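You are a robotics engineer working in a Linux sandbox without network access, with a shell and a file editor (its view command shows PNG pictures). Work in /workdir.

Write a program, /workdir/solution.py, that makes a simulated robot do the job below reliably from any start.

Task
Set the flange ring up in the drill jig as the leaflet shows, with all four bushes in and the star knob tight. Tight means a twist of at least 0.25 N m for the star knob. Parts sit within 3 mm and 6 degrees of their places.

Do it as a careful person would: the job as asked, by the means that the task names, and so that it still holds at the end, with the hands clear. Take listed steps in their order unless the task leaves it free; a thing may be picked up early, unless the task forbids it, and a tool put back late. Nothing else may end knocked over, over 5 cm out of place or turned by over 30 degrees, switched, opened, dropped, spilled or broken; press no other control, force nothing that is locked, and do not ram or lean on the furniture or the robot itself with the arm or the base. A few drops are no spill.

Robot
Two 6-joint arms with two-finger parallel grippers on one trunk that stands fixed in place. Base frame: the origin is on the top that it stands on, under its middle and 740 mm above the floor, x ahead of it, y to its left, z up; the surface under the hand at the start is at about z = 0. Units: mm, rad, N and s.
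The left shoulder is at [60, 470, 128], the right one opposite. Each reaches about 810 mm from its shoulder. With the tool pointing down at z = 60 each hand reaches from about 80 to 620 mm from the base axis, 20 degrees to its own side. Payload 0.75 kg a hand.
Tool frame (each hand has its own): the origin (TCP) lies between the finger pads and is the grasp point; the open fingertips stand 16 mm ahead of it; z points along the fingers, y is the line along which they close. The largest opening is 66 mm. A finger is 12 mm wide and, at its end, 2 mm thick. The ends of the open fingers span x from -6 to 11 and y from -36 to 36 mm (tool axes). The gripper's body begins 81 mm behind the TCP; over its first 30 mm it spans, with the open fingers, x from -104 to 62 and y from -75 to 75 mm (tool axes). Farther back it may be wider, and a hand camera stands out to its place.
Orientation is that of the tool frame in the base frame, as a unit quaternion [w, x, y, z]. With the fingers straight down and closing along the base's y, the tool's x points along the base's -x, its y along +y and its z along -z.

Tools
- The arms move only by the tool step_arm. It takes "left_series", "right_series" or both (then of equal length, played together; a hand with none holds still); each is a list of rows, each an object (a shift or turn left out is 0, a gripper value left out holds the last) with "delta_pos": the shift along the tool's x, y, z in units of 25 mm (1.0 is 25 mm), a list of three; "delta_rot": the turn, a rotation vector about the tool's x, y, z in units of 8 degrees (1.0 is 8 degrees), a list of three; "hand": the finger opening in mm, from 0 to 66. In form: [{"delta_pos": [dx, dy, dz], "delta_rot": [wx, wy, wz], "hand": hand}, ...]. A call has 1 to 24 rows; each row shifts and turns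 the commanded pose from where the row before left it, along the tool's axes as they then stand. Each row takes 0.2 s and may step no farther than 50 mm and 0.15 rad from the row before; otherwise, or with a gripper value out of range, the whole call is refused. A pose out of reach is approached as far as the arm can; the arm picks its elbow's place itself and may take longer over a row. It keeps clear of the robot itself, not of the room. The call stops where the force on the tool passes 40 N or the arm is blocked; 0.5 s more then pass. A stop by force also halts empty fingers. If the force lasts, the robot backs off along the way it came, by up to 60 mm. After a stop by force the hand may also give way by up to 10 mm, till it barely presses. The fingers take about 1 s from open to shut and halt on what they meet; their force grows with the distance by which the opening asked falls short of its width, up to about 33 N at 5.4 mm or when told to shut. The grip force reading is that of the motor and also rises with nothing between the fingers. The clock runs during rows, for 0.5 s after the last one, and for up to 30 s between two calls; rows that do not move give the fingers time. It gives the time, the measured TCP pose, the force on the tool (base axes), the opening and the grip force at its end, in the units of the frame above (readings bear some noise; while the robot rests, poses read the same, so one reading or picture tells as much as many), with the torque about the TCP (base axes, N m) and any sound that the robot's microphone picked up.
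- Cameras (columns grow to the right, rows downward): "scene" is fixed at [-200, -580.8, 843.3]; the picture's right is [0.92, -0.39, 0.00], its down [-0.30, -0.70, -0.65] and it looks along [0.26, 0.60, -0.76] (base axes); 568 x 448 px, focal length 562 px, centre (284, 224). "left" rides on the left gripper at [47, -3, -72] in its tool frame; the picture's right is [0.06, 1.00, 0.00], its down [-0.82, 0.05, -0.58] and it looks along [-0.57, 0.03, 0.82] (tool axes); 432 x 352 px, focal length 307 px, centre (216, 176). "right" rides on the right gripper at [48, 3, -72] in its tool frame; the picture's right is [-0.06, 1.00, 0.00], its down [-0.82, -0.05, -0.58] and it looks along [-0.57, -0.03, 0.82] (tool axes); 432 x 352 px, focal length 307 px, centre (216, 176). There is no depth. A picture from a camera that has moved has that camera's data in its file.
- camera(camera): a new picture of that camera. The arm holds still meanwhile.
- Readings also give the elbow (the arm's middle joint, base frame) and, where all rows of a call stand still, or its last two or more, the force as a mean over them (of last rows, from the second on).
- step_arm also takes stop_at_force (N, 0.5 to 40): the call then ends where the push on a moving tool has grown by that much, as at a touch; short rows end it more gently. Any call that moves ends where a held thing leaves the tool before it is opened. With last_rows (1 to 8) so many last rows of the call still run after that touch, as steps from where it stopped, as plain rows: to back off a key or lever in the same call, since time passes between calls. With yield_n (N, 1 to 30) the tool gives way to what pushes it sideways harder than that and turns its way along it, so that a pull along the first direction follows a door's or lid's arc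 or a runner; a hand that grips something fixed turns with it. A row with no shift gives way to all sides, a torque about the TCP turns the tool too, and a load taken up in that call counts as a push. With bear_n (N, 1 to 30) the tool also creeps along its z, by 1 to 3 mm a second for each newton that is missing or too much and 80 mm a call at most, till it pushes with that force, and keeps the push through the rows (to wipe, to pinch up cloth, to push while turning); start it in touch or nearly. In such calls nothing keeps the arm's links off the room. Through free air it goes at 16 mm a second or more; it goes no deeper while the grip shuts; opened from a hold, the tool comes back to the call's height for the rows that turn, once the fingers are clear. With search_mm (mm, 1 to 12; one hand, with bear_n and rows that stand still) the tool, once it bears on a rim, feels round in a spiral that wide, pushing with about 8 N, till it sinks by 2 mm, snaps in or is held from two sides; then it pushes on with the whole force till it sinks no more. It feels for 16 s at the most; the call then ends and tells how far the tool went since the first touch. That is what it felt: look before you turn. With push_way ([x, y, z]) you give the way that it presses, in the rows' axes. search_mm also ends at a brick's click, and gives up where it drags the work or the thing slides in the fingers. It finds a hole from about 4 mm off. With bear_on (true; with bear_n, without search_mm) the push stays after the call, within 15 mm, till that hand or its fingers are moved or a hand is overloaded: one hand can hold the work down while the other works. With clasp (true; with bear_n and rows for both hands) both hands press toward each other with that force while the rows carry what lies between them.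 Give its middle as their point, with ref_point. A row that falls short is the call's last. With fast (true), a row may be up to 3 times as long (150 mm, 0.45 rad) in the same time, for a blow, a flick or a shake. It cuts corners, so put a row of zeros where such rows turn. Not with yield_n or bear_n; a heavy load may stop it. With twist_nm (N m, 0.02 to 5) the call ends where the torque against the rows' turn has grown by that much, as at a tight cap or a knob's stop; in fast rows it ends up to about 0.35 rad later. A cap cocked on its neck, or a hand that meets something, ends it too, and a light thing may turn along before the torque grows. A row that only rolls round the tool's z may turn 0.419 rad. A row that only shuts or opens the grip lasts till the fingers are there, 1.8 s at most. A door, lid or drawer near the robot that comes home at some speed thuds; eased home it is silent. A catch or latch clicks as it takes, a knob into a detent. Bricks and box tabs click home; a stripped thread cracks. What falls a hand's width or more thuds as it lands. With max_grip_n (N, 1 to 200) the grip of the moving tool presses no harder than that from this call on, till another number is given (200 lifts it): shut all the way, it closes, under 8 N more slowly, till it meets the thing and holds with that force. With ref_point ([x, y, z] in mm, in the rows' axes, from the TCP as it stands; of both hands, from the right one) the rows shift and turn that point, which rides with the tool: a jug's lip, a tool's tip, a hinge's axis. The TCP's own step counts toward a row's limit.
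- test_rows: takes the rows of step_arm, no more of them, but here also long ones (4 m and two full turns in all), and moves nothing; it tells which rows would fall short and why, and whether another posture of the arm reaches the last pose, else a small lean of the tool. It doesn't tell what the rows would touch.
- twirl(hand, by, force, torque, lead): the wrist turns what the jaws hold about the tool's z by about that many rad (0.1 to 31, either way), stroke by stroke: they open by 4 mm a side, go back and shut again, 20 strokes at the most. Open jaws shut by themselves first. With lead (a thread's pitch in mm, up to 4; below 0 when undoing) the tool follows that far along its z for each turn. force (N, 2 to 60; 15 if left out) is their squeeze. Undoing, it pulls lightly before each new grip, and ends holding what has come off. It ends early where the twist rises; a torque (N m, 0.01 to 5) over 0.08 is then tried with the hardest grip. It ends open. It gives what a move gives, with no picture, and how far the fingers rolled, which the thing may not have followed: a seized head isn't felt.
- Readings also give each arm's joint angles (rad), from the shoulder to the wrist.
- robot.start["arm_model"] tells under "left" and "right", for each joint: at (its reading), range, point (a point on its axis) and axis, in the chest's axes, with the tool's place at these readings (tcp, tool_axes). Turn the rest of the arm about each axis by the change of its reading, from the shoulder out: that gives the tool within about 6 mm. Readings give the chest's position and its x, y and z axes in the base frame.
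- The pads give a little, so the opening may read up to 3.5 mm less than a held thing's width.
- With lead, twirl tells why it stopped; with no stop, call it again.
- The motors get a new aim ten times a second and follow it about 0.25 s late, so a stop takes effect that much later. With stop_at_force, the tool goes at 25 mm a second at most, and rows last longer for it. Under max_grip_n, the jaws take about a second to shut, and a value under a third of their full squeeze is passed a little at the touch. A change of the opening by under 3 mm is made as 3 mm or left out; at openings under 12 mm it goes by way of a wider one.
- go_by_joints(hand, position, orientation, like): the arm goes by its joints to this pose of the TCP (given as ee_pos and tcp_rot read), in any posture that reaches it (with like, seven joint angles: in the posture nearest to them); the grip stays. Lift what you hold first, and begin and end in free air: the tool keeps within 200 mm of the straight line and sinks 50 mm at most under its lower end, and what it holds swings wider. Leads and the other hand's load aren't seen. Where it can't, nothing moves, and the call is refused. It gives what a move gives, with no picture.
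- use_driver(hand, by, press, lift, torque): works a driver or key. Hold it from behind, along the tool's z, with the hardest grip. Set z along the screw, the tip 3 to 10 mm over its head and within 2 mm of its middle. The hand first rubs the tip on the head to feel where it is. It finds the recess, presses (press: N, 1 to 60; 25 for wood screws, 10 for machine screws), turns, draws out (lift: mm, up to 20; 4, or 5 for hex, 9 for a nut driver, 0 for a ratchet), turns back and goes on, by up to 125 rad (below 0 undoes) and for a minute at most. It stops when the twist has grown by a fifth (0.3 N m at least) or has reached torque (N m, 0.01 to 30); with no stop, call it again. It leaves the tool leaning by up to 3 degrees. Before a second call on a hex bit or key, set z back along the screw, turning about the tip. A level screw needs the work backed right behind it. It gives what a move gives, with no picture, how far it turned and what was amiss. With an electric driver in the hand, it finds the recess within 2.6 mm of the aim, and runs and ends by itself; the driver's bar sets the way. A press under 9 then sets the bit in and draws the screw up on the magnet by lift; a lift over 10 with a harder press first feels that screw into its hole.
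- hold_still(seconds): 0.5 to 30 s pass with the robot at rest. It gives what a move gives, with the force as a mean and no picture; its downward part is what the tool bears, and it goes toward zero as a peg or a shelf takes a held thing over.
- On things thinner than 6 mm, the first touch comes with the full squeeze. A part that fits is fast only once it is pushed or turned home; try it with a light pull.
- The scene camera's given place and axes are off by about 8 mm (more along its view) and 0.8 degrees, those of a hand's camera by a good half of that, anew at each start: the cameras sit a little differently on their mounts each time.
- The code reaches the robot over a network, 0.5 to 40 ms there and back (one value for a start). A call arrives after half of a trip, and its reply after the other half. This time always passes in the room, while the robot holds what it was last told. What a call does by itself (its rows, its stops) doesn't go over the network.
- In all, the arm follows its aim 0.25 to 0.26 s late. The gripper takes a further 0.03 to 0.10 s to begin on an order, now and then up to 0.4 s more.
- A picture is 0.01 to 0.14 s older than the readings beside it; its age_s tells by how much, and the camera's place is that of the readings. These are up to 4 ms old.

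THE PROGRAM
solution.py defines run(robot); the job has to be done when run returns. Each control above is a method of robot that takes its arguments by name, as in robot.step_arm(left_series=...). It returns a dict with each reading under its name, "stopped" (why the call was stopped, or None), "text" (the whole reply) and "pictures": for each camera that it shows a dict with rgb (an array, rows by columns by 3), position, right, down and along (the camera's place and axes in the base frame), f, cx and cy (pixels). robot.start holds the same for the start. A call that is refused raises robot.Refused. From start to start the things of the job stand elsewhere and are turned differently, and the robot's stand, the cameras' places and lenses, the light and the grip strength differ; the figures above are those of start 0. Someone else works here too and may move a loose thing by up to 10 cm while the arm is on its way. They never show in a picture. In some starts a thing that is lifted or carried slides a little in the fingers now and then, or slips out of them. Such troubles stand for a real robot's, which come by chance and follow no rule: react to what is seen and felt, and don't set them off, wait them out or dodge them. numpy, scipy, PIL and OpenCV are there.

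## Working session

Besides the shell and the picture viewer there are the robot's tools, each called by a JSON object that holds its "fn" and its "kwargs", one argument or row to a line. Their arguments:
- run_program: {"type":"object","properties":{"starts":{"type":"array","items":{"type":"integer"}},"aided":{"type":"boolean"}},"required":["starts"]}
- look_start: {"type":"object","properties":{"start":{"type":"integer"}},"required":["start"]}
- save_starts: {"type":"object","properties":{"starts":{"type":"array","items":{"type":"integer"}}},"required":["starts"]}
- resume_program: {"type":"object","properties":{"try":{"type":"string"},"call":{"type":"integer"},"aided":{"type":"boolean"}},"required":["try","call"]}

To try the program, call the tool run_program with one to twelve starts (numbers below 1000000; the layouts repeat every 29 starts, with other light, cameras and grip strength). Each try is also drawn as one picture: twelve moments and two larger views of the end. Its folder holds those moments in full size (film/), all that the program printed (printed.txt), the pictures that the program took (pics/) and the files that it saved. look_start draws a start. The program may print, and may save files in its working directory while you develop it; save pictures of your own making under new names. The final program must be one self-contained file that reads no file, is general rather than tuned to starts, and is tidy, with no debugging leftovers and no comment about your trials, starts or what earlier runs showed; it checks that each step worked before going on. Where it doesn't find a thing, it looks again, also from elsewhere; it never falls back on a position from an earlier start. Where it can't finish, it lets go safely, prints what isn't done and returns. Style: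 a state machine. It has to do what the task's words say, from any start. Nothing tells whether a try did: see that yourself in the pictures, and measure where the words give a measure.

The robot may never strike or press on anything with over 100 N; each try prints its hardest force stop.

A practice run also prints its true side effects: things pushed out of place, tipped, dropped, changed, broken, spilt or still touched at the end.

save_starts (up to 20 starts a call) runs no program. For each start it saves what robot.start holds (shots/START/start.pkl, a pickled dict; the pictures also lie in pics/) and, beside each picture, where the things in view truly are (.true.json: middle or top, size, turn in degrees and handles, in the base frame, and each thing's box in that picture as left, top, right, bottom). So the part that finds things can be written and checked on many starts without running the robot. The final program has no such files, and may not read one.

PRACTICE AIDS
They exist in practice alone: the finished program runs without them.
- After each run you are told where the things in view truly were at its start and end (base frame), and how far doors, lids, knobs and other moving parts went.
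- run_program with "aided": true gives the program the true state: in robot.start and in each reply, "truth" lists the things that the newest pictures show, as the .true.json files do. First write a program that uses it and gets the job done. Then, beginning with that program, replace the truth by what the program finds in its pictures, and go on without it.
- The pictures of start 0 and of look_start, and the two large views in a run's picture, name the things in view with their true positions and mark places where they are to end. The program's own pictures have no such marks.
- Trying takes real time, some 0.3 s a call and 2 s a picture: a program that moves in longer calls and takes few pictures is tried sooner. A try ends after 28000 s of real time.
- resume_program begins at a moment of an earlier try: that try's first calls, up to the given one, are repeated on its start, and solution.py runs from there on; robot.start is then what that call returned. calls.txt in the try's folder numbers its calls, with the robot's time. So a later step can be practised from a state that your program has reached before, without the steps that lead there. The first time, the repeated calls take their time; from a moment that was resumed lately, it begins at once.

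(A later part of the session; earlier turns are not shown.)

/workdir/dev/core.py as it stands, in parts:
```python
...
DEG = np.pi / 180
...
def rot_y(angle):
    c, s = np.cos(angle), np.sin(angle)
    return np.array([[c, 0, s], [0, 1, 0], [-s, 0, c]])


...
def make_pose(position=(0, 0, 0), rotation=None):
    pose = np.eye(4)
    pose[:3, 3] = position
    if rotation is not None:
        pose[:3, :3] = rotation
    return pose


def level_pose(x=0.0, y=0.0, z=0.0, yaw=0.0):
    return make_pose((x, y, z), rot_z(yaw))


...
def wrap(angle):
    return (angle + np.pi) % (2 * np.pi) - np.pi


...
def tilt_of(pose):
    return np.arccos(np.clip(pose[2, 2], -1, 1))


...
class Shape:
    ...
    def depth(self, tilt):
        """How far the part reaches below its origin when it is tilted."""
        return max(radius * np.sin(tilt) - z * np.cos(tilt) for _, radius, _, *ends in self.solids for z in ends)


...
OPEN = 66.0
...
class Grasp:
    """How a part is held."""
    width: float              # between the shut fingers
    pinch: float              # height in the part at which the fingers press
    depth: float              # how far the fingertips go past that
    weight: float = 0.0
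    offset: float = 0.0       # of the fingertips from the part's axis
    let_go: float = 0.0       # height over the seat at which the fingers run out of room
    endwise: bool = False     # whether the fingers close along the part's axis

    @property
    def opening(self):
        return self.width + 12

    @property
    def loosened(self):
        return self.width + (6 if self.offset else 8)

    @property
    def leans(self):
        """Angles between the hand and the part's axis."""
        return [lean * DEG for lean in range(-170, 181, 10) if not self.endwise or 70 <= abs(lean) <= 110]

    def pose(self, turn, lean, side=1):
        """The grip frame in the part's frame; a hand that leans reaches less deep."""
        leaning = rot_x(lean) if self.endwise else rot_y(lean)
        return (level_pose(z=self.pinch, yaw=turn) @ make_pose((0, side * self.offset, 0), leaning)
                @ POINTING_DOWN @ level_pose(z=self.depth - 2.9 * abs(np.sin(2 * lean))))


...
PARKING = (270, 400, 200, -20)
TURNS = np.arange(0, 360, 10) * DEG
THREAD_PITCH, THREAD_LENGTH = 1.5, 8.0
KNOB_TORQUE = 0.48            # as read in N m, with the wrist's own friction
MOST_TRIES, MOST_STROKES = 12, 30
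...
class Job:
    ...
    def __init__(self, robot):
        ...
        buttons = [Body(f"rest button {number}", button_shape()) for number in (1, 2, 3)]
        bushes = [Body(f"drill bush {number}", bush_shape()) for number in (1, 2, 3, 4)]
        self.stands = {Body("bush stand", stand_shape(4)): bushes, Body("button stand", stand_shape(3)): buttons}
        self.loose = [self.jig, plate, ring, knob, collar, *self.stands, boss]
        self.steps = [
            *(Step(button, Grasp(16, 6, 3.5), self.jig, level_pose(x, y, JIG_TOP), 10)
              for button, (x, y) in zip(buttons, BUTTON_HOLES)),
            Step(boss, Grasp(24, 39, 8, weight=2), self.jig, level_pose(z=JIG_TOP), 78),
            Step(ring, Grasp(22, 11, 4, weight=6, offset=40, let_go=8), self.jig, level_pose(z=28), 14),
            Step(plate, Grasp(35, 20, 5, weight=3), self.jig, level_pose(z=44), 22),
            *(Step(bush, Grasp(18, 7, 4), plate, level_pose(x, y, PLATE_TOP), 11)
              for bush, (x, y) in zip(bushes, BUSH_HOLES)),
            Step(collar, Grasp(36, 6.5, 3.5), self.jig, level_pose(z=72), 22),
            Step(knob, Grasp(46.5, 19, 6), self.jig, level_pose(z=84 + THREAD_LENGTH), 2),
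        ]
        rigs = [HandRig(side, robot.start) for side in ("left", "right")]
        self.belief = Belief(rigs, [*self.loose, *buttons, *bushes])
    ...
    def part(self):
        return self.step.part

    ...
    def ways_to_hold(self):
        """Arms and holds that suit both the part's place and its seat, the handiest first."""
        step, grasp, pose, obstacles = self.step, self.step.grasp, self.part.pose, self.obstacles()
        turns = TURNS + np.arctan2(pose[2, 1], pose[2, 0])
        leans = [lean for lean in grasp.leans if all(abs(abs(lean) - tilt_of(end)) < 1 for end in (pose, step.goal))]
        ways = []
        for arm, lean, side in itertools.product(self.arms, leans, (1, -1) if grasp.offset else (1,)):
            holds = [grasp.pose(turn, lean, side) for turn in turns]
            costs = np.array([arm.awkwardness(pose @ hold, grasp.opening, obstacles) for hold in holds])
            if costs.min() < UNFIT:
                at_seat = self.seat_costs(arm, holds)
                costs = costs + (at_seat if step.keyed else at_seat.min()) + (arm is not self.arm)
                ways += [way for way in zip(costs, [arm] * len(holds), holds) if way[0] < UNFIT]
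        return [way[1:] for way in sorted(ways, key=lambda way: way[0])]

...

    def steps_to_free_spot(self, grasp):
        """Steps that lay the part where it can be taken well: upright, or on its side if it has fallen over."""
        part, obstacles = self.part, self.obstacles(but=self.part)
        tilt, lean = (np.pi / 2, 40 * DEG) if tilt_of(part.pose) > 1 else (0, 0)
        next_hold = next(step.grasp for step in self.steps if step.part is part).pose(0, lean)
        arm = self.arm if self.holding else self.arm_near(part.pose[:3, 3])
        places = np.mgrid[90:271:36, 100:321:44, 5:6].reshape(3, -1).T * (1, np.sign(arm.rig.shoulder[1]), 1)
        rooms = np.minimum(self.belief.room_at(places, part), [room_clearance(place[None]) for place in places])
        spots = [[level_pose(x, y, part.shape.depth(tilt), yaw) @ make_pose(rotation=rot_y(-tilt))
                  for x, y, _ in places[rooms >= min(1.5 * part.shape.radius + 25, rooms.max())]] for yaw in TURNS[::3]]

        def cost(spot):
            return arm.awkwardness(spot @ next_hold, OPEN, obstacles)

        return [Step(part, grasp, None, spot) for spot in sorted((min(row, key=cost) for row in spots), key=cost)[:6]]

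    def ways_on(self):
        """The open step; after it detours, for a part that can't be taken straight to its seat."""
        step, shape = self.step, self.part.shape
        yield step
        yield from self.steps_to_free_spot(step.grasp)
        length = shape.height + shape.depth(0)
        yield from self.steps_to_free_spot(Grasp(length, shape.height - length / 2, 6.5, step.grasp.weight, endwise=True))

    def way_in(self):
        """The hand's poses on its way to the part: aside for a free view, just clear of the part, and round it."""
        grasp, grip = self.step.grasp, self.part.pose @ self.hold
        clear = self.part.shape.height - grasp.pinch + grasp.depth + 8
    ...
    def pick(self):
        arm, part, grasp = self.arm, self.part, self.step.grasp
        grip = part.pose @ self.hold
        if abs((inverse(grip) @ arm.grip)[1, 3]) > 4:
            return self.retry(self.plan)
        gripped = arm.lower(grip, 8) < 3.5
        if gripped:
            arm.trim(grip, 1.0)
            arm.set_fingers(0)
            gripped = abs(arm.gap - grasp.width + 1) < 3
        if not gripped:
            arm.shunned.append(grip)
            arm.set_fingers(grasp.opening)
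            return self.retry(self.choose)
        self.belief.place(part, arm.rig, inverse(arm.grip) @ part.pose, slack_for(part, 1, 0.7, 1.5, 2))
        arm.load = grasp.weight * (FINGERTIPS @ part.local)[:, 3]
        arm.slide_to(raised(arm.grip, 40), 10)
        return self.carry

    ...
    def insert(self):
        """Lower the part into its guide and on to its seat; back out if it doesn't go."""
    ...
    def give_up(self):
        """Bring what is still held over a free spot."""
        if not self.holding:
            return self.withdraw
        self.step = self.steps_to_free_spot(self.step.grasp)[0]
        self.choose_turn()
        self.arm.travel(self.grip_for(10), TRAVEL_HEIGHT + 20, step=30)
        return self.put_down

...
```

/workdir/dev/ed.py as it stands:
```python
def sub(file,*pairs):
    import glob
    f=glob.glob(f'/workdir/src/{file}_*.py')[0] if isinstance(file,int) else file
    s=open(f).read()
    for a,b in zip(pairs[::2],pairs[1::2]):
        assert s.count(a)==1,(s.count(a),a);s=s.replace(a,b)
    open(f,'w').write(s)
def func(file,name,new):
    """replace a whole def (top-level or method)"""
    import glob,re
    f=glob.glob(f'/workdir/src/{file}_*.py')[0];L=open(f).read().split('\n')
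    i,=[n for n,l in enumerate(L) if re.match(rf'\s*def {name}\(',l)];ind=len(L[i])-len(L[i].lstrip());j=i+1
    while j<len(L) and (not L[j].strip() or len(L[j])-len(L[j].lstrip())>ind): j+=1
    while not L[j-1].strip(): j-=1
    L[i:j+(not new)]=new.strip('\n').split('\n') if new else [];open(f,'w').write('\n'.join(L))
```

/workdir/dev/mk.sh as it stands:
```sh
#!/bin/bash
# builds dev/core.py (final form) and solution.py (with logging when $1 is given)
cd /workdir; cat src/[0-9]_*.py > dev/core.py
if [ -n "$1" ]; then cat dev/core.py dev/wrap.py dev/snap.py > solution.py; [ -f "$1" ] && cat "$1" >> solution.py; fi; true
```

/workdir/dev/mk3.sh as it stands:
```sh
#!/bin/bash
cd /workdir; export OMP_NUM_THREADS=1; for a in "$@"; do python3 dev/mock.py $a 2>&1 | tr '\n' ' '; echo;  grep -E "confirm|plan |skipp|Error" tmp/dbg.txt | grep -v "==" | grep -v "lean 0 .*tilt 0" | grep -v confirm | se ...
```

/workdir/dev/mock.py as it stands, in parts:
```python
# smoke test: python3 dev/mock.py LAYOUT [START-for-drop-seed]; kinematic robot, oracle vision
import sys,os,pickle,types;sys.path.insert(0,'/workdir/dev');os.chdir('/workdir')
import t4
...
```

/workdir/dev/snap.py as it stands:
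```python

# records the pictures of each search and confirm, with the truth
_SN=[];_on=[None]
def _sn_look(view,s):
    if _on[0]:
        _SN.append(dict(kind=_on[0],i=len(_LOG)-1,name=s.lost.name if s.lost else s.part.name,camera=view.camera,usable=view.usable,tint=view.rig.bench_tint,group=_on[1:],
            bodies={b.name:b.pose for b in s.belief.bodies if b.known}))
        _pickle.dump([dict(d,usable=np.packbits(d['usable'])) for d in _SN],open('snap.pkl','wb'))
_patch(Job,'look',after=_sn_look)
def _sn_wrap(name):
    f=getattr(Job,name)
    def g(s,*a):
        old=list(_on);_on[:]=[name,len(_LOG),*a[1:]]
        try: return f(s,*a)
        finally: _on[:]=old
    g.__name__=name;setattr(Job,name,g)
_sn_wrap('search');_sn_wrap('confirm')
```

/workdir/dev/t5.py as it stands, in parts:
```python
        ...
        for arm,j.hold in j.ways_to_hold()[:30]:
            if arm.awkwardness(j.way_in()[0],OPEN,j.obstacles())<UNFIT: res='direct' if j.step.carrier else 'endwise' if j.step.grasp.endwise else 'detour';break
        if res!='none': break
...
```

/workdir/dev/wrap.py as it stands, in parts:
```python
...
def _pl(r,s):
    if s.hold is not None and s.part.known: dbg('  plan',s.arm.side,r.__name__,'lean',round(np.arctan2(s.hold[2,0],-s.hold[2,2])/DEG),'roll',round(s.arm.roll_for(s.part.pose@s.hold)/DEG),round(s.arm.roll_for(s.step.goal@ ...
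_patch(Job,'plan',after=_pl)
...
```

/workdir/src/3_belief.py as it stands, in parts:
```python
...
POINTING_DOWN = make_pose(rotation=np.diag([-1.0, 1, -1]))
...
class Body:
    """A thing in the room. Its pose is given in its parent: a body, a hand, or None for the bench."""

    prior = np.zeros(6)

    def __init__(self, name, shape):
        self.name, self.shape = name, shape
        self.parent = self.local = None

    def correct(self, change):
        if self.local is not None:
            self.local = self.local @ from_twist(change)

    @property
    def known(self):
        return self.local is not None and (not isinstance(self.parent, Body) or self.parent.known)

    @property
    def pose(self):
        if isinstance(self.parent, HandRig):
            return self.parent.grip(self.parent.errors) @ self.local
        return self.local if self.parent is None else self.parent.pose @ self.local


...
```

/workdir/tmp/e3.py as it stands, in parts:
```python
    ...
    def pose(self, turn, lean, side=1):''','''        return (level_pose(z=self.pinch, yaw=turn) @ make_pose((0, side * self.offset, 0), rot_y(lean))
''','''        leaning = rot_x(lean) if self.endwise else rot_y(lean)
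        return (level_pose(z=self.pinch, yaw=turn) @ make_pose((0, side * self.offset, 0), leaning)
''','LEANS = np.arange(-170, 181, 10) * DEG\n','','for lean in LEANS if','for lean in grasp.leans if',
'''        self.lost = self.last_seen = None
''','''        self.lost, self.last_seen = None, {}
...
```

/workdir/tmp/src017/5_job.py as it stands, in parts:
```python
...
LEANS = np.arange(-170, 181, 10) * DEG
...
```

```bash
cd /workdir; cat > tmp/e4.py <<'E'
import sys;sys.path.insert(0,'/workdir/dev')
from ed import *
sub(5,'''    endwise: bool = False     # whether the fingers close along the part's axis
''','''    spins: tuple = (0,)       # turns of the hand about its own axis, in degrees
    play: float = 4.0         # by how much the shut fingers may fall short of the width
''','''    @property
    def leans(self):
        """Angles between the hand and the part's axis."""
        return [lean * DEG for lean in range(-170, 181, 10) if not self.endwise or 70 <= abs(lean) <= 110]

''','TURNS = np.arange(0, 360, 10) * DEG\n','TURNS = np.arange(0, 360, 10) * DEG\nLEANS = np.arange(-170, 181, 10) * DEG\n','in grasp.leans if','in LEANS if',
'offset=40, let_go=8)','offset=40, let_go=8, spins=(0, 180))','''        for arm, lean, side in itertools.product(self.arms, leans, (1, -1) if grasp.offset else (1,)):
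            holds = [grasp.pose(turn, lean, side) for turn in turns]''','''        for arm, lean, spin in itertools.product(self.arms, leans, grasp.spins):
            holds = [grasp.pose(turn, lean, spin * DEG) for turn in turns]''',
'gripped = abs(arm.gap - grasp.width + 1) < 3','gripped = -grasp.play < arm.gap - grasp.width < 2.5',
'self.steps_to_free_spot(self.step.grasp)[0]','self.steps_to_free_spot(self.step.grasp, tilt_of(self.step.seat))[0]',
'''    def steps_to_free_spot(self, grasp):
        """Steps that lay the part where it can be taken well: upright, or on its side if it has fallen over."""''','''    def steps_to_free_spot(self, grasp, tilt):
        """Steps that lay the part, so tilted, where it can be taken well."""''','''        tilt, lean = (np.pi / 2, 40 * DEG) if tilt_of(part.pose) > 1 else (0, 0)
''','','.pose(0, lean)\n','.pose(0, max(tilt - 50 * DEG, 0))\n')
func(5,'pose','''
    def pose(self, turn, lean, spin=0.0):
        """The grip frame in the part's frame; a hand that leans reaches less deep."""
        return (level_pose(z=self.pinch, yaw=turn) @ make_pose((0, self.offset, 0), rot_y(lean))
                @ POINTING_DOWN @ level_pose(z=self.depth - 2.9 * abs(np.sin(2 * lean)), yaw=spin))
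''')
func(5,'ways_on','''
    def ways_on(self):
        """The open step; then detours that turn the part; at last ones that only get it out of a corner."""
        step, shape, tilt = self.step, self.part.shape, tilt_of(self.part.pose)
        yield step
        yield from self.steps_to_free_spot(step.grasp, np.pi / 2 if tilt > 1 else 0)
        length = shape.height + shape.depth(0)
        size = min(np.hypot(length, 2 * shape.radius), OPEN - 12)
        anyhow = Grasp(size, shape.height - length / 2, 6, step.grasp.weight, spins=range(0, 180, 30), play=size - 5)
        yield from self.steps_to_free_spot(anyhow, tilt)[::2]
''')
sub('dev/wrap.py',"'endwise'*s.step.grasp.endwise","'anyhow'*(s.step.grasp.play>4)")
sub('dev/t5.py',"'endwise' if j.step.grasp.endwise","'anyhow' if j.step.grasp.play>4")
E
python3 tmp/e4.py; dev/mk.sh dev/p_drop.py; export OMP_NUM_THREADS=1; (python3 dev/t5.py 7 40 w > tmp/r1.txt & python3 dev/t5.py 0 40 w > tmp/r2.txt; wait); cat tmp/r1.txt tmp/r2.txt
```

```text
rest button 2 [ 273. -221.] 90 h -137 room 1 button stand 1
rest button 3 [  87. -136.] 90 h 28 room 0 jig base 0
drill bush 3 [54. 14.] 70 h 105 room 2 jig base 20
rest button 1 [212. 302.] 180 h 5 room 0 star knob 0
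rest button 1 [ 45. -28.] 180 h -171 room 0 jig base 29
drill bush 3 [322.  66.] 90 h 126 room 2 bush stand 2
rest button 1 [ -3. -58.] 70 h -126 room 1 centring boss 1
rest button 2 [215. -80.] 90 h -80 room 0 jig base 0
rest button 3 [  16. -288.] 90 h -133 room 0 flange ring 0
rest button 3 [ 75. -87.] 180 h -55 room 1 jig base 1
rest button 2 [  92. -133.] 180 h -106 room 2 jig base 2
drill bush 3 [  94. -343.] 90 h -168 room 1 button stand 74
rest button 1 [ 74. -15.] 70 h -133 room 0 jig base 0
drill bush 1 [181.  73.] 180 h 148 room 2 thrust collar 2
rest button 1 [ 166. -133.] 180 h 154 room 1 jig base 1
rest button 3 [ 186. -319.] 180 h -43 room 0 button stand 0
rest button 1 [208. 301.] 180 h 143 room 1 star knob 1
Counter({'none': 17, 'detour': 10, 'direct': 8, 'endwise': 5}) 84.78264927864075 [145. -60.]
rest button 2 [228.  22.] 90 h -56 room 2 jig base 2
rest button 2 [303. 322.] 90 h 12 room 1 flange ring 1
drill bush 2 [ 18. 347.] 90 h -124 room 0 button stand 5
drill bush 3 [  79. -135.] 180 h 170 room 2 bush stand 2
drill bush 4 [81. 24.] 90 h 119 room 1 jig base 1
rest button 1 [159. -38.] 70 h -149 room 0 jig base 0
drill bush 4 [  62. -135.] 180 h -39 room 1 bush stand 1
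rest button 3 [229. 315.] 90 h -68 room 1 flange ring 1
drill bush 2 [ 88. -37.] 90 h -27 room 1 jig base 1
drill bush 3 [105. 134.] 90 h 155 room 0 jig base 0
drill bush 2 [  54. -343.] 90 h -3 room 1 bush stand 2
rest button 2 [125. -44.] 90 h 118 room 1 jig base 1
drill bush 1 [  95. -343.] 180 h 27 room 2 bush stand 2
drill bush 4 [199. -45.] 90 h 29 room 1 jig base 1
drill bush 1 [78. 91.] 90 h 63 room 2 jig base 2
rest button 1 [ 23. 347.] 180 h 112 room 1 button stand 1
drill bush 3 [77.  1.] 90 h -25 room 0 jig base 0
drill bush 2 [140. -47.] 70 h 124 room 1 jig base 1
drill bush 3 [ 114. -242.] 90 h -152 room 0 star knob 0
Counter({'none': 19, 'detour': 11, 'direct': 8, 'endwise': 2}) 98.42501926422119 [155.  60.]Traceback (most recent call last):
  File "/workdir/tmp/e4.py", line 3, in <module>
    sub(5,'''    endwise: bool = False     # whether the fingers close along the part's axis
    ~~~^^^^^^^^^^^^^^^^^^^^^^^^^^^^^^^^^^^^^^^^^^^^^^^^^^^^^^^^^^^^^^^^^^^^^^^^^^^^^^^^^^^^^
    ''','''    spins: tuple = (0,)       # turns of the hand about its own axis, in degrees
    ^^^^^^^^^^^^^^^^^^^^^^^^^^^^^^^^^^^^^^^^^^^^^^^^^^^^^^^^^^^^^^^^^^^^^^^^^^^^^^^^^^^^^^^
    ...<14 lines>...
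            """Steps that lay the part, so tilted, where it can be taken well."""''','''        tilt, lean = (np.pi / 2, 40 * DEG) if tilt_of(part.pose) > 1 else (0, 0)
            ^^^^^^^^^^^^^^^^^^^^^^^^^^^^^^^^^^^^^^^^^^^^^^^^^^^^^^^^^^^^^^^^^^^^^^^^^^^^^^^^^^^^^^^^^^^^^^^^^^^^^^^^^^^^^^^^^^^^^^^^^^^^^^^^^^^^^^^^^^^^^^^^^^^^^^^^^^^^
    ''','','.pose(0, lean)\n','.pose(0, max(tilt - 50 * DEG, 0))\n')
    ^^^^^^^^^^^^^^^^^^^^^^^^^^^^^^^^^^^^^^^^^^^^^^^^^^^^^^^^^^^^^^^^
  File "/workdir/dev/ed.py", line 6, in sub
    assert s.count(a)==1,(s.count(a),a);s=s.replace(a,b)
           ^^^^^^^^^^^^^
AssertionError: (0, 'TURNS = np.arange(0, 360, 10) * DEG\nLEANS = np.arange(-170, 181, 10) * DEG\n')
```

```bash
cd /workdir; sed -i "s/^''','TURNS = np.arange/''','','TURNS = np.arange/" tmp/e4.py; python3 tmp/e4.py 2>&1 | tail -1 && dev/mk.sh dev/p_drop.py; export OMP_NUM_THREADS=1; (python3 dev/t5.py 7 40 w > tmp/r1.txt & python3 dev/t5.py 0 40 w > tmp/r2.txt; wait); cat tmp/r1.txt tmp/r2.txt
```

```text
drill bush 3 [54. 14.] 70 h 105 room 2 jig base 20
rest button 1 [ 45. -28.] 180 h -171 room 0 jig base 29
rest button 1 [ -3. -58.] 70 h -126 room 1 centring boss 1
rest button 2 [215. -80.] 90 h -80 room 0 jig base 0
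rest button 3 [  16. -288.] 90 h -133 room 0 flange ring 0
rest button 3 [ 75. -87.] 180 h -55 room 1 jig base 1
rest button 1 [ 74. -15.] 70 h -133 room 0 jig base 0
drill bush 2 [ 14. -55.] 90 h 35 room 0 jig base 52
Counter({'anyhow': 14, 'detour': 10, 'direct': 8, 'none': 8}) 199.72581911087036 [145. -60.]
drill bush 2 [ 18. 347.] 90 h -124 room 0 button stand 5
drill bush 4 [81. 24.] 90 h 119 room 1 jig base 1
drill bush 2 [  54. -343.] 90 h -3 room 1 bush stand 2
drill bush 1 [78. 91.] 90 h 63 room 2 jig base 2
rest button 1 [ 23. 347.] 180 h 112 room 1 button stand 1
drill bush 3 [77.  1.] 90 h -25 room 0 jig base 0
Counter({'anyhow': 15, 'detour': 11, 'direct': 8, 'none': 6}) 172.7722761631012 [155.  60.]
```

```bash
cd /workdir; dev/mk3.sh "7 2003" "20 2005"
```

```text
skipped drill bush 4 The flange ring is set up and the star knob is tight. calls 937 pics 223 real 233 time 1465 
[80] right lean 120 roll 122 -68 tilt 125 detour 	[104] right lean 40 roll -68 156 tilt 90 
[157] right lean 20 roll 0 -57 tilt 0 	[292] right lean 30 roll 50 -3 tilt 0 
[432] left lean 50 roll -83 154 tilt 70 	[504] right lean 120 roll 87 -113 tilt 125 detour 
[529] right lean -50 roll 67 -41 tilt 90 	[559] left lean 10 roll -1 -142 tilt 0 
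[675] skipped drill bush 4	[723] right lean 20 roll -95 12 tilt 25 
[790] left lean 10 roll -140 101 tilt 0 	
The flange ring is set up and the star knob is tight. calls 979 pics 230 real 40 time 1556 
[85] left lean -30 roll -102 14 tilt 40 	[150] right lean 120 roll 107 -85 tilt 125 detour 
[174] right lean 40 roll -85 -67 tilt 90 	[199] right lean 10 roll 5 151 tilt 0 
[242] right lean 10 roll 126 151 tilt 0 	[308] left lean -50 roll 153 -111 tilt 90 
[478] left lean 110 roll -59 113 tilt 125 detour 	[502] left lean -50 roll -67 42 tilt 90 
[576] right lean -90 roll 77 -53 tilt 90 detour 	[600] right lean 50 roll 127 -153 tilt 90 
[741] left lean 50 roll -22 74 tilt 90 	[809] right lean 50 roll 17 -91 tilt 85 
```

{"fn": "run_program", "kwargs": {
  "starts": [0,13,2,4,5,6,2009,2011,2013,2015,2019,2023],
  "aided": true
}}

```text
start 0: the program ran to its end; ended at 841 s after 499 calls; force stops 0; side effects: none; picture: runs/018_start0/film.png
truly, at the start (base frame, mm): jig base middle [155.0, 47.0, 47.0], turned -90.0 degrees; rest button middle [52.0, 333.0, 17.0], turned -103.0 degrees; rest button middle [41.0, 286.0, 17.0], turned -103.0 degrees; rest button middle [31.0, 240.0, 17.0], turned -103.0 degrees; centring boss middle [164.0, 194.0, 25.0], turned -85.0 degrees; flange ring middle [262.0, 366.0, 8.0], turned -90.0 degrees; bush plate middle [279.0, -181.0, 14.0], turned -74.0 degrees; drill bush middle [78.0, -167.0, 18.0], turned -92.0 degrees; drill bush middle [76.0, -215.0, 18.0], turned -92.0 degrees; drill bush middle [74.0, -263.0, 18.0], turned -92.0 degrees; drill bush middle [73.0, -311.0, 18.0], turned -92.0 degrees; thrust collar middle [169.0, -130.0, 6.0], turned -64.0 degrees; star knob middle [148.0, -248.0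, 14.0], turned -79.0 degrees; leaflet middle [485.0, 124.0, 133.0], turned -91.0 degrees; bush stand middle [75.0, -239.0, 8.0], turned -92.0 degrees; button stand middle [41.0, 286.0, 8.0], turned -103.0 degrees
truly, at the end (base frame, mm): jig base middle [153.0, 48.0, 47.0], turned -91.0 degrees; flange ring middle [154.0, 61.0, 36.0], turned -140.0 degrees; bush plate middle [154.0, 45.0, 58.0], turned -91.0 degrees; drill bush middle [125.0, 33.0, 57.0], turned -125.0 degrees; drill bush middle [126.0, 90.0, 57.0], turned 136.0 degrees; drill bush middle [183.0, 89.0, 57.0], turned 48.0 degrees; drill bush middle [182.0, 32.0, 57.0], turned -46.0 degrees; thrust collar middle [154.0, 61.0, 78.0], turned -45.0 degrees; star knob middle [154.0, 61.0, 98.0], turned 74.0 degrees; bush stand middle [74.0, -242.0, 8.0], turned -92.0 degrees; button stand middle [41.0, 287.0, 8.0], turned -103.0 degrees; leaflet middle [485.0, 124.0, 133.0], turned -91.0 degrees
The flange ring is set up and the star knob is tight.
calls 500 pics 109 real 1274

start 13: the program ran to its end; ended at 1021 s after 612 calls; force stops 0; side effects: none; picture: runs/018_start13/film.png
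truly, at the start (base frame, mm): jig base middle [145.0, 3.0, 47.0], turned 90.0 degrees; rest button middle [206.0, -257.0, 17.0], turned 70.0 degrees; rest button middle [222.0, -212.0, 17.0], turned 70.0 degrees; rest button middle [238.0, -167.0, 17.0], turned 70.0 degrees; centring boss middle [43.0, -143.0, 25.0], turned 65.0 degrees; flange ring middle [35.0, -297.0, 8.0], turned 105.0 degrees; bush plate middle [21.0, 189.0, 14.0], turned 108.0 degrees; drill bush middle [225.0, 195.0, 18.0], turned 90.0 degrees; drill bush middle [225.0, 243.0, 18.0], turned 90.0 degrees; drill bush middle [226.0, 291.0, 18.0], turned 90.0 degrees; drill bush middle [226.0, 339.0, 18.0], turned 90.0 degrees; thrust collar middle [293.0, 109.0, 6.0], turned 101.0 degrees; star knob middle [91.0, 339.0, 14.0], turned 55.0 degrees; bush stand middle [225.0, 267.0, 8.0], turned 90.0 degrees; button stand middle [222.0, -212.0, 8.0], turned 70.0 degrees
truly, at the end (base frame, mm): jig base middle [127.0, -2.0, 47.0], turned 89.0 degrees; flange ring middle [127.0, -16.0, 36.0], turned 154.0 degrees; bush plate middle [126.0, 0.0, 58.0], turned 89.0 degrees; drill bush middle [99.0, 13.0, 57.0], turned 108.0 degrees; drill bush middle [97.0, -43.0, 57.0], turned -15.0 degrees; drill bush middle [154.0, -44.0, 57.0], turned 60.0 degrees; drill bush middle [155.0, 12.0, 57.0], turned -3.0 degrees; thrust collar middle [127.0, -15.0, 78.0], turned 61.0 degrees; star knob middle [127.0, -15.0, 98.0], turned -152.0 degrees; bush stand middle [225.0, 268.0, 8.0], turned 90.0 degrees; button stand middle [221.0, -212.0, 8.0], turned 70.0 degrees
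The flange ring is set up and the star knob is tight.
calls 613 pics 143 real 1449

start 2: the program ran to its end; ended at 897 s after 525 calls; force stops 0; side effects: none; picture: runs/018_start2/film.png
truly, at the start (base frame, mm): jig base middle [155.0, 47.0, 47.0], turned -90.0 degrees; rest button middle [41.0, 256.0, 17.0], turned -95.0 degrees; rest button middle [37.0, 208.0, 17.0], turned -95.0 degrees; rest button middle [32.0, 161.0, 17.0], turned -95.0 degrees; centring boss middle [175.0, 257.0, 25.0], turned -85.0 degrees; flange ring middle [286.0, 258.0, 8.0], turned -90.0 degrees; bush plate middle [242.0, -161.0, 14.0], turned -91.0 degrees; drill bush middle [26.0, -149.0, 18.0], turned -105.0 degrees; drill bush middle [14.0, -196.0, 18.0], turned -105.0 degrees; drill bush middle [1.0, -242.0, 18.0], turned -105.0 degrees; thrust collar middle [138.0, -121.0, 6.0], turned -69.0 degrees; star knob middle [164.0, -290.0, 14.0], turned -72.0 degrees; leaflet middle [441.0, -32.0, 133.0], turned -86.0 degrees
truly, at the end (base frame, mm): jig base middle [151.0, 49.0, 47.0], turned -88.0 degrees; flange ring middle [150.0, 63.0, 36.0], turned -135.0 degrees; bush plate middle [151.0, 47.0, 58.0], turned -89.0 degrees; drill bush middle [124.0, 34.0, 57.0], turned 158.0 degrees; drill bush middle [122.0, 91.0, 57.0], turned 151.0 degrees; drill bush middle [179.0, 92.0, 57.0], turned -127.0 degrees; drill bush middle [180.0, 35.0, 57.0], turned -68.0 degrees; thrust collar middle [151.0, 62.0, 78.0], turned -25.0 degrees; star knob middle [151.0, 62.0, 98.0], turned 95.0 degrees; button stand middle [37.0, 209.0, 8.0], turned -96.0 degrees; bush stand middle [20.0, -174.0, 8.0], turned -105.0 degrees; leaflet middle [441.0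, -32.0, 133.0], turned -86.0 degrees
The flange ring is set up and the star knob is tight.
calls 526 pics 116 real 1358

start 4: the program ran to its end; ended at 838 s after 503 calls; force stops 0; side effects: none; picture: runs/018_start4/film.png
truly, at the start (base frame, mm): jig base middle [145.0, -47.0, 47.0], turned 90.0 degrees; rest button middle [313.0, -264.0, 17.0], turned 118.0 degrees; rest button middle [290.0, -222.0, 17.0], turned 118.0 degrees; rest button middle [267.0, -180.0, 17.0], turned 118.0 degrees; centring boss middle [157.0, -185.0, 25.0], turned 85.0 degrees; flange ring middle [27.0, -251.0, 8.0], turned 73.0 degrees; bush plate middle [23.0, 166.0, 14.0], turned 99.0 degrees; drill bush middle [303.0, 95.0, 18.0], turned 118.0 degrees; drill bush middle [280.0, 137.0, 18.0], turned 118.0 degrees; drill bush middle [258.0, 180.0, 18.0], turned 118.0 degrees; drill bush middle [235.0, 222.0, 18.0], turned 118.0 degrees; thrust collar middle [142.0, 151.0, 6.0], turned 89.0 degrees; star knob middle [154.0, 251.0, 14.0], turned 97.0 degrees; bush stand middle [269.0, 159.0, 8.0], turned 118.0 degrees; button stand middle [290.0, -222.0, 8.0], turned 118.0 degrees
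truly, at the end (base frame, mm): jig base middle [145.0, -47.0, 47.0], turned 90.0 degrees; flange ring middle [146.0, -61.0, 36.0], turned 60.0 degrees; bush plate middle [145.0, -45.0, 58.0], turned 90.0 degrees; drill bush middle [117.0, -32.0, 57.0], turned 124.0 degrees; drill bush middle [116.0, -89.0, 57.0], turned -140.0 degrees; drill bush middle [173.0, -89.0, 57.0], turned -52.0 degrees; drill bush middle [173.0, -32.0, 57.0], turned 36.0 degrees; thrust collar middle [145.0, -61.0, 78.0], turned 69.0 degrees; star knob middle [145.0, -60.0, 98.0], turned -133.0 degrees; button stand middle [290.0, -222.0, 8.0], turned 118.0 degrees; bush stand middle [269.0, 159.0, 8.0], turned 118.0 degrees
The flange ring is set up and the star knob is tight.
calls 504 pics 112 real 1251

start 5: the program ran to its end; ended at 867 s after 506 calls; force stops 0; side effects: none; picture: runs/018_start5/film.png
truly, at the start (base frame, mm): jig base middle [155.0, 47.0, 47.0], turned -90.0 degrees; rest button middle [60.0, 297.0, 17.0], turned -112.0 degrees; rest button middle [42.0, 252.0, 17.0], turned -112.0 degrees; rest button middle [24.0, 208.0, 17.0], turned -112.0 degrees; centring boss middle [144.0, 237.0, 25.0], turned -85.0 degrees; flange ring middle [284.0, 299.0, 8.0], turned -66.0 degrees; bush plate middle [250.0, -137.0, 14.0], turned -70.0 degrees; drill bush middle [68.0, -130.0, 18.0], turned -112.0 degrees; drill bush middle [51.0, -175.0, 18.0], turned -112.0 degrees; drill bush middle [33.0, -219.0, 18.0], turned -112.0 degrees; drill bush middle [15.0, -264.0, 18.0], turned -112.0 degrees; thrust collar middle [141.0, -136.0, 6.0], turned -86.0 degrees; star knob middle [255.0, -273.0, 14.0], turned -75.0 degrees; leaflet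 middle [480.0, -17.0, 133.0], turned -98.0 degrees; bush stand middle [42.0, -197.0, 8.0], turned -112.0 degrees; button stand middle [42.0, 252.0, 8.0], turned -112.0 degrees
truly, at the end (base frame, mm): jig base middle [152.0, 49.0, 47.0], turned -91.0 degrees; flange ring middle [152.0, 62.0, 36.0], turned -125.0 degrees; bush plate middle [153.0, 46.0, 58.0], turned -91.0 degrees; drill bush middle [124.0, 34.0, 57.0], turned -147.0 degrees; drill bush middle [125.0, 91.0, 57.0], turned 113.0 degrees; drill bush middle [182.0, 89.0, 57.0], turned 31.0 degrees; drill bush middle [180.0, 33.0, 57.0], turned -77.0 degrees; thrust collar middle [153.0, 62.0, 78.0], turned -68.0 degrees; star knob middle [152.0, 62.0, 98.0], turned 87.0 degrees; button stand middle [42.0, 253.0, 8.0], turned -112.0 degrees; bush stand middle [42.0, -196.0, 8.0], turned -111.0 degrees
The flange ring is set up and the star knob is tight.
calls 507 pics 113 real 1297

start 6: the program ran to its end; ended at 845 s after 510 calls; force stops 0; side effects: none; picture: runs/018_start6/film.png
truly, at the start (base frame, mm): jig base middle [145.0, -47.0, 47.0], turned 90.0 degrees; rest button middle [274.0, -256.0, 17.0], turned 116.0 degrees; rest button middle [253.0, -212.0, 17.0], turned 116.0 degrees; rest button middle [232.0, -169.0, 17.0], turned 116.0 degrees; centring boss middle [63.0, -181.0, 25.0], turned 100.0 degrees; flange ring middle [28.0, -300.0, 8.0], turned 97.0 degrees; bush plate middle [21.0, 195.0, 14.0], turned 106.0 degrees; drill bush middle [304.0, 99.0, 18.0], turned 102.0 degrees; drill bush middle [294.0, 146.0, 18.0], turned 102.0 degrees; drill bush middle [284.0, 193.0, 18.0], turned 102.0 degrees; drill bush middle [274.0, 240.0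, 18.0], turned 102.0 degrees; thrust collar middle [157.0, 183.0, 6.0], turned 114.0 degrees; star knob middle [169.0, 281.0, 14.0], turned 102.0 degrees; bush stand middle [289.0, 169.0, 8.0], turned 102.0 degrees; button stand middle [253.0, -212.0, 8.0], turned 116.0 degrees
truly, at the end (base frame, mm): jig base middle [144.0, -47.0, 47.0], turned 90.0 degrees; bush plate middle [144.0, -44.0, 59.0], turned 90.0 degrees; drill bush middle [116.0, -32.0, 57.0], turned 116.0 degrees; drill bush middle [116.0, -88.0, 59.0], turned -160.0 degrees; drill bush middle [172.0, -89.0, 60.0], turned -68.0 degrees; drill bush middle [173.0, -32.0, 58.0], turned 14.0 degrees; thrust collar middle [144.0, -60.0, 79.0], turned 95.0 degrees; star knob middle [144.0, -60.0, 100.0], turned -61.0 degrees; button stand middle [254.0, -212.0, 8.0], turned 117.0 degrees; bush stand middle [289.0, 169.0, 8.0], turned 102.0 degrees
The flange ring is set up and the star knob is tight.
calls 511 pics 118 real 1189

start 2009: the program ran to its end; ended at 2294 s after 1954 calls; force stops 0; side effects: none; picture: runs/018_start2009/film.png
truly, at the start (base frame, mm): jig base middle [145.0, -47.0, 47.0], turned 90.0 degrees; rest button middle [317.0, -219.0, 17.0], turned 127.0 degrees; rest button middle [289.0, -181.0, 17.0], turned 127.0 degrees; rest button middle [260.0, -143.0, 17.0], turned 127.0 degrees; centring boss middle [157.0, -211.0, 25.0], turned 107.0 degrees; flange ring middle [8.0, -257.0, 8.0], turned 78.0 degrees; bush plate middle [33.0, 167.0, 14.0], turned 98.0 degrees; drill bush middle [264.0, 14.0, 18.0], turned 69.0 degrees; drill bush middle [282.0, 58.0, 18.0], turned 69.0 degrees; drill bush middle [299.0, 103.0, 18.0], turned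 69.0 degrees; drill bush middle [317.0, 148.0, 18.0], turned 69.0 degrees; thrust collar middle [167.0, 79.0, 6.0], turned 122.0 degrees; star knob middle [225.0, 235.0, 14.0], turned 95.0 degrees; bush stand middle [291.0, 81.0, 8.0], turned 69.0 degrees; button stand middle [289.0, -181.0, 8.0], turned 127.0 degrees
truly, at the end (base frame, mm): jig base middle [146.0, -51.0, 47.0], turned 90.0 degrees; rest button middle [92.0, -253.0, 11.0], turned -74.0 degrees; rest button middle [167.0, -27.0, 17.0], turned 121.0 degrees; centring boss middle [146.0, -64.0, 41.0], turned 118.0 degrees; flange ring middle [146.0, -64.0, 35.0], turned 57.0 degrees; bush plate middle [145.0, -48.0, 57.0], turned 91.0 degrees; drill bush middle [265.0, 13.0, 18.0], turned 71.0 degrees; drill bush middle [133.0, -150.0, 13.0], turned -65.0 degrees; drill bush middle [299.0, 103.0, 18.0], turned 69.0 degrees; drill bush middle [317.0, 148.0, 18.0], turned 69.0 degrees; thrust collar middle [167.0, 79.0, 6.0], turned 122.0 degrees; star knob middle [225.0, 235.0, 14.0], turned 95.0 degrees; leaflet middle [-240.0, -123.0, 133.0], turned 90.0 degrees; bush stand middle [291.0, 81.0, 8.0], turned 69.0 degrees
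skipped rest button 1
skipped drill bush 1
skipped drill bush 2
skipped drill bush 3
skipped drill bush 4
skipped thrust collar
Not done: star knob in its place, star knob tight
calls 1955 pics 230 real 2608

start 2011: the program ran to its end; ended at 2370 s after 3355 calls; force stops 1, the hardest at 58 N; side effects: none; picture: runs/018_start2011/film.png
truly, at the start (base frame, mm): jig base middle [155.0, 47.0, 47.0], turned -90.0 degrees; rest button middle [-12.0, 196.0, 17.0], turned -75.0 degrees; rest button middle [0.0, 149.0, 17.0], turned -75.0 degrees; rest button middle [12.0, 103.0, 17.0], turned -75.0 degrees; centring boss middle [151.0, 274.0, 25.0], turned -120.0 degrees; flange ring middle [288.0, 330.0, 8.0], turned -97.0 degrees; bush plate middle [239.0, -220.0, 14.0], turned -93.0 degrees; drill bush middle [54.0, -96.0, 18.0], turned -116.0 degrees; drill bush middle [34.0, -139.0, 18.0], turned -116.0 degrees; drill bush middle [13.0, -182.0, 18.0], turned -116.0 degrees; drill bush middle [-8.0, -225.0, 18.0], turned -116.0 degrees; thrust collar middle [131.0, -117.0, 6.0], turned -93.0 degrees; star knob middle [115.0, -306.0, 14.0], turned -115.0 degrees
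truly, at the end (base frame, mm): jig base middle [155.0, 47.0, 47.0], turned -90.0 degrees; centring boss middle [155.0, 60.0, 41.0], turned -133.0 degrees; flange ring middle [154.0, 60.0, 36.0], turned -156.0 degrees; bush plate middle [155.0, 44.0, 58.0], turned -89.0 degrees; drill bush middle [54.0, -96.0, 18.0], turned -116.0 degrees; drill bush middle [34.0, -140.0, 18.0], turned -114.0 degrees; drill bush middle [182.0, 89.0, 57.0], turned -54.0 degrees; drill bush middle [210.0, -64.0, 13.0], turned 29.0 degrees; thrust collar middle [127.0, -107.0, 6.0], turned -60.0 degrees; star knob middle [115.0, -306.0, 14.0], turned -115.0 degrees; bush stand middle [23.0, -161.0, 8.0], turned -116.0 degrees; button stand middle [1.0, 151.0, 8.0], turned -75.0 degrees; leaflet middle [540.0, 65.0, 133.0], turned -90.0 degrees
skipped drill bush 1
skipped drill bush 3
skipped drill bush 4
skipped thrust collar
Not done: star knob in its place, star knob tight
calls 3356 pics 254 real 3005

start 2013: the program ran to its end; ended at 1670 s after 769 calls; force stops 0; side effects: none; picture: runs/018_start2013/film.png
truly, at the start (base frame, mm): jig base middle [145.0, -47.0, 47.0], turned 90.0 degrees; rest button middle [251.0, -346.0, 17.0], turned 70.0 degrees; rest button middle [268.0, -301.0, 17.0], turned 70.0 degrees; rest button middle [285.0, -256.0, 17.0], turned 70.0 degrees; centring boss middle [141.0, -237.0, 25.0], turned 74.0 degrees; flange ring middle [36.0, -298.0, 8.0], turned 89.0 degrees; bush plate middle [23.0, 172.0, 14.0], turned 100.0 degrees; drill bush middle [298.0, 57.0, 18.0], turned 95.0 degrees; drill bush middle [294.0, 104.0, 18.0], turned 95.0 degrees; drill bush middle [290.0, 152.0, 18.0], turned 95.0 degrees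; drill bush middle [285.0, 200.0, 18.0], turned 95.0 degrees; thrust collar middle [179.0, 96.0, 6.0], turned 53.0 degrees; star knob middle [173.0, 200.0, 14.0], turned 71.0 degrees; bush stand middle [292.0, 128.0, 8.0], turned 95.0 degrees; button stand middle [268.0, -301.0, 8.0], turned 70.0 degrees
truly, at the end (base frame, mm): jig base middle [145.0, -47.0, 47.0], turned 90.0 degrees; flange ring middle [145.0, -60.0, 37.0], turned 81.0 degrees; bush plate middle [145.0, -44.0, 59.0], turned 90.0 degrees; drill bush middle [299.0, 55.0, 18.0], turned 95.0 degrees; drill bush middle [294.0, 102.0, 18.0], turned 95.0 degrees; drill bush middle [290.0, 150.0, 18.0], turned 95.0 degrees; drill bush middle [286.0, 198.0, 18.0], turned 95.0 degrees; thrust collar middle [145.0, -59.0, 79.0], turned 138.0 degrees; star knob middle [145.0, -60.0, 100.0], turned -58.0 degrees; button stand middle [269.0, -301.0, 8.0], turned 70.0 degrees; bush stand middle [292.0, 126.0, 8.0], turned 95.0 degrees
skipped drill bush 1
skipped drill bush 2
skipped drill bush 3
skipped drill bush 4
The flange ring is set up and the star knob is tight.
calls 770 pics 186 real 1754

start 2015: the program ran to its end; ended at 826 s after 500 calls; force stops 0; side effects: none; picture: runs/018_start2015/film.png
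truly, at the start (base frame, mm): jig base middle [145.0, -47.0, 47.0], turned 90.0 degrees; rest button middle [326.0, -313.0, 17.0], turned 91.0 degrees; rest button middle [325.0, -265.0, 17.0], turned 91.0 degrees; rest button middle [324.0, -217.0, 17.0], turned 91.0 degrees; centring boss middle [160.0, -196.0, 25.0], turned 114.0 degrees; flange ring middle [17.0, -317.0, 8.0], turned 66.0 degrees; bush plate middle [18.0, 184.0, 14.0], turned 98.0 degrees; drill bush middle [296.0, 104.0, 18.0], turned 111.0 degrees; drill bush middle [278.0, 149.0, 18.0], turned 111.0 degrees; drill bush middle [260.0, 193.0, 18.0], turned 111.0 degrees; drill bush middle [243.0, 238.0, 18.0], turned 111.0 degrees; thrust collar middle [158.0, 169.0, 6.0], turned 83.0 degrees; star knob middle [150.0, 288.0, 14.0], turned 73.0 degrees; bush stand middle [269.0, 171.0, 8.0], turned 111.0 degrees; button stand middle [325.0, -265.0, 8.0], turned 91.0 degrees
truly, at the end (base frame, mm): jig base middle [146.0, -50.0, 47.0], turned 92.0 degrees; rest button middle [105.0, -64.0, 17.0], turned -47.0 degrees; rest button middle [169.0, -99.0, 17.0], turned 32.0 degrees; rest button middle [167.0, -26.0, 17.0], turned -149.0 degrees; centring boss middle [147.0, -63.0, 41.0], turned 121.0 degrees; flange ring middle [26.0, -327.0, 8.0], turned 83.0 degrees; bush plate middle [18.0, 184.0, 14.0], turned 98.0 degrees; drill bush middle [296.0, 104.0, 18.0], turned 111.0 degrees; drill bush middle [278.0, 149.0, 18.0], turned 111.0 degrees; drill bush middle [260.0, 193.0, 18.0], turned 111.0 degrees; drill bush middle [243.0, 238.0, 18.0], turned 111.0 degrees; thrust collar middle [158.0, 169.0, 6.0], turned 83.0 degrees; star knob middle [150.0, 288.0, 14.0], turned 73.0 degrees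; button stand middle [324.0, -266.0, 8.0], turned 91.0 degrees; bush stand middle [269.0, 171.0, 8.0], turned 111.0 degrees
Not done: flange ring in its place, bush plate in its place, drill bush 1 in its place, drill bush 2 in its place, drill bush 3 in its place, drill bush 4 in its place, thrust collar in its place, star knob in its place, star knob tight
calls 501 pics 119 real 880

start 2019: the program ran to its end; ended at 1288 s after 1084 calls; force stops 0; side effects: jig plate is still touched; picture: runs/018_start2019/film.png
truly, at the start (base frame, mm): jig base middle [155.0, -53.0, 47.0], turned -90.0 degrees; rest button middle [53.0, 200.0, 17.0], turned -89.0 degrees; rest button middle [53.0, 152.0, 17.0], turned -89.0 degrees; rest button middle [54.0, 104.0, 17.0], turned -89.0 degrees; centring boss middle [271.0, 16.0, 25.0], turned -104.0 degrees; flange ring middle [169.0, 272.0, 8.0], turned -95.0 degrees; bush plate middle [271.0, -251.0, 14.0], turned -55.0 degrees; drill bush middle [23.0, -180.0, 18.0], turned -107.0 degrees; drill bush middle [9.0, -226.0, 18.0], turned -107.0 degrees; drill bush middle [-6.0, -272.0, 18.0], turned -107.0 degrees; drill bush middle [-20.0, -318.0, 18.0], turned -107.0 degrees; thrust collar middle [108.0, -203.0, 6.0], turned -100.0 degrees; star knob middle [127.0, -283.0, 14.0], turned -80.0 degrees
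truly, at the end (base frame, mm): jig base middle [156.0, -52.0, 47.0], turned -90.0 degrees; rest button middle [122.0, -1.0, 24.0], turned 18.0 degrees; centring boss middle [156.0, -39.0, 41.0], turned -94.0 degrees; flange ring middle [156.0, -40.0, 37.0], turned -103.0 degrees; bush plate middle [156.0, -55.0, 59.0], turned -91.0 degrees; drill bush middle [23.0, -181.0, 18.0], turned -107.0 degrees; drill bush middle [9.0, -227.0, 18.0], turned -107.0 degrees; drill bush middle [-5.0, -272.0, 18.0], turned -107.0 degrees; thrust collar middle [108.0, -203.0, 6.0], turned -100.0 degrees; star knob middle [127.0, -283.0, 14.0], turned -80.0 degrees; bush stand middle [2.0, -249.0, 8.0], turned -107.0 degrees; button stand middle [53.0, 152.0, 8.0], turned -89.0 degrees; leaflet middle [486.0, -55.0, 133.0], turned -93.0 degrees
skipped rest button 2
                                                    ~~~~~~~~^^~~~~~~~~~~~~~~~~~~~~
TypeError: can't multiply sequence by non-int of type 'numpy.bool'

calls 1085 pics 137 real 1531

start 2023: the program ran to its end; ended at 935 s after 582 calls; force stops 0; side effects: none; picture: runs/018_start2023/film.png
truly, at the start (base frame, mm): jig base middle [145.0, -47.0, 47.0], turned 90.0 degrees; rest button middle [289.0, -315.0, 17.0], turned 79.0 degrees; rest button middle [298.0, -268.0, 17.0], turned 79.0 degrees; rest button middle [307.0, -221.0, 17.0], turned 79.0 degrees; centring boss middle [143.0, -208.0, 25.0], turned 106.0 degrees; flange ring middle [17.0, -260.0, 8.0], turned 82.0 degrees; bush plate middle [45.0, 191.0, 14.0], turned 112.0 degrees; drill bush middle [274.0, 57.0, 18.0], turned 82.0 degrees; drill bush middle [281.0, 105.0, 18.0], turned 82.0 degrees; drill bush middle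 [287.0, 153.0, 18.0], turned 82.0 degrees; drill bush middle [293.0, 200.0, 18.0], turned 82.0 degrees; thrust collar middle [186.0, 116.0, 6.0], turned 58.0 degrees; star knob middle [203.0, 275.0, 14.0], turned 89.0 degrees; bush stand middle [284.0, 129.0, 8.0], turned 82.0 degrees; button stand middle [298.0, -268.0, 8.0], turned 79.0 degrees
truly, at the end (base frame, mm): jig base middle [145.0, -48.0, 47.0], turned 91.0 degrees; rest button middle [166.0, -97.0, 17.0], turned 110.0 degrees; rest button middle [165.0, -24.0, 17.0], turned -12.0 degrees; centring boss middle [145.0, -61.0, 41.0], turned 103.0 degrees; flange ring middle [145.0, -61.0, 36.0], turned 66.0 degrees; bush plate middle [144.0, -44.0, 58.0], turned 91.0 degrees; drill bush middle [283.0, 70.0, 25.0], turned 152.0 degrees; drill bush middle [280.0, 105.0, 18.0], turned 82.0 degrees; drill bush middle [287.0, 153.0, 18.0], turned 82.0 degrees; drill bush middle [293.0, 200.0, 18.0], turned 82.0 degrees; thrust collar middle [186.0, 116.0, 6.0], turned 58.0 degrees; star knob middle [203.0, 275.0, 14.0], turned 89.0 degrees; bush stand middle [284.0, 129.0, 8.0], turned 82.0 degrees; button stand middle [298.0, -268.0, 8.0], turned 79.0 degrees; leaflet middle [-166.0, -49.0, 133.0], turned 91.0 degrees
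                                                    ~~~~~~~~^^~~~~~~~~~~~~~~~~~~~~
TypeError: can't multiply sequence by non-int of type 'numpy.bool'

calls 583 pics 122 real 1073
```

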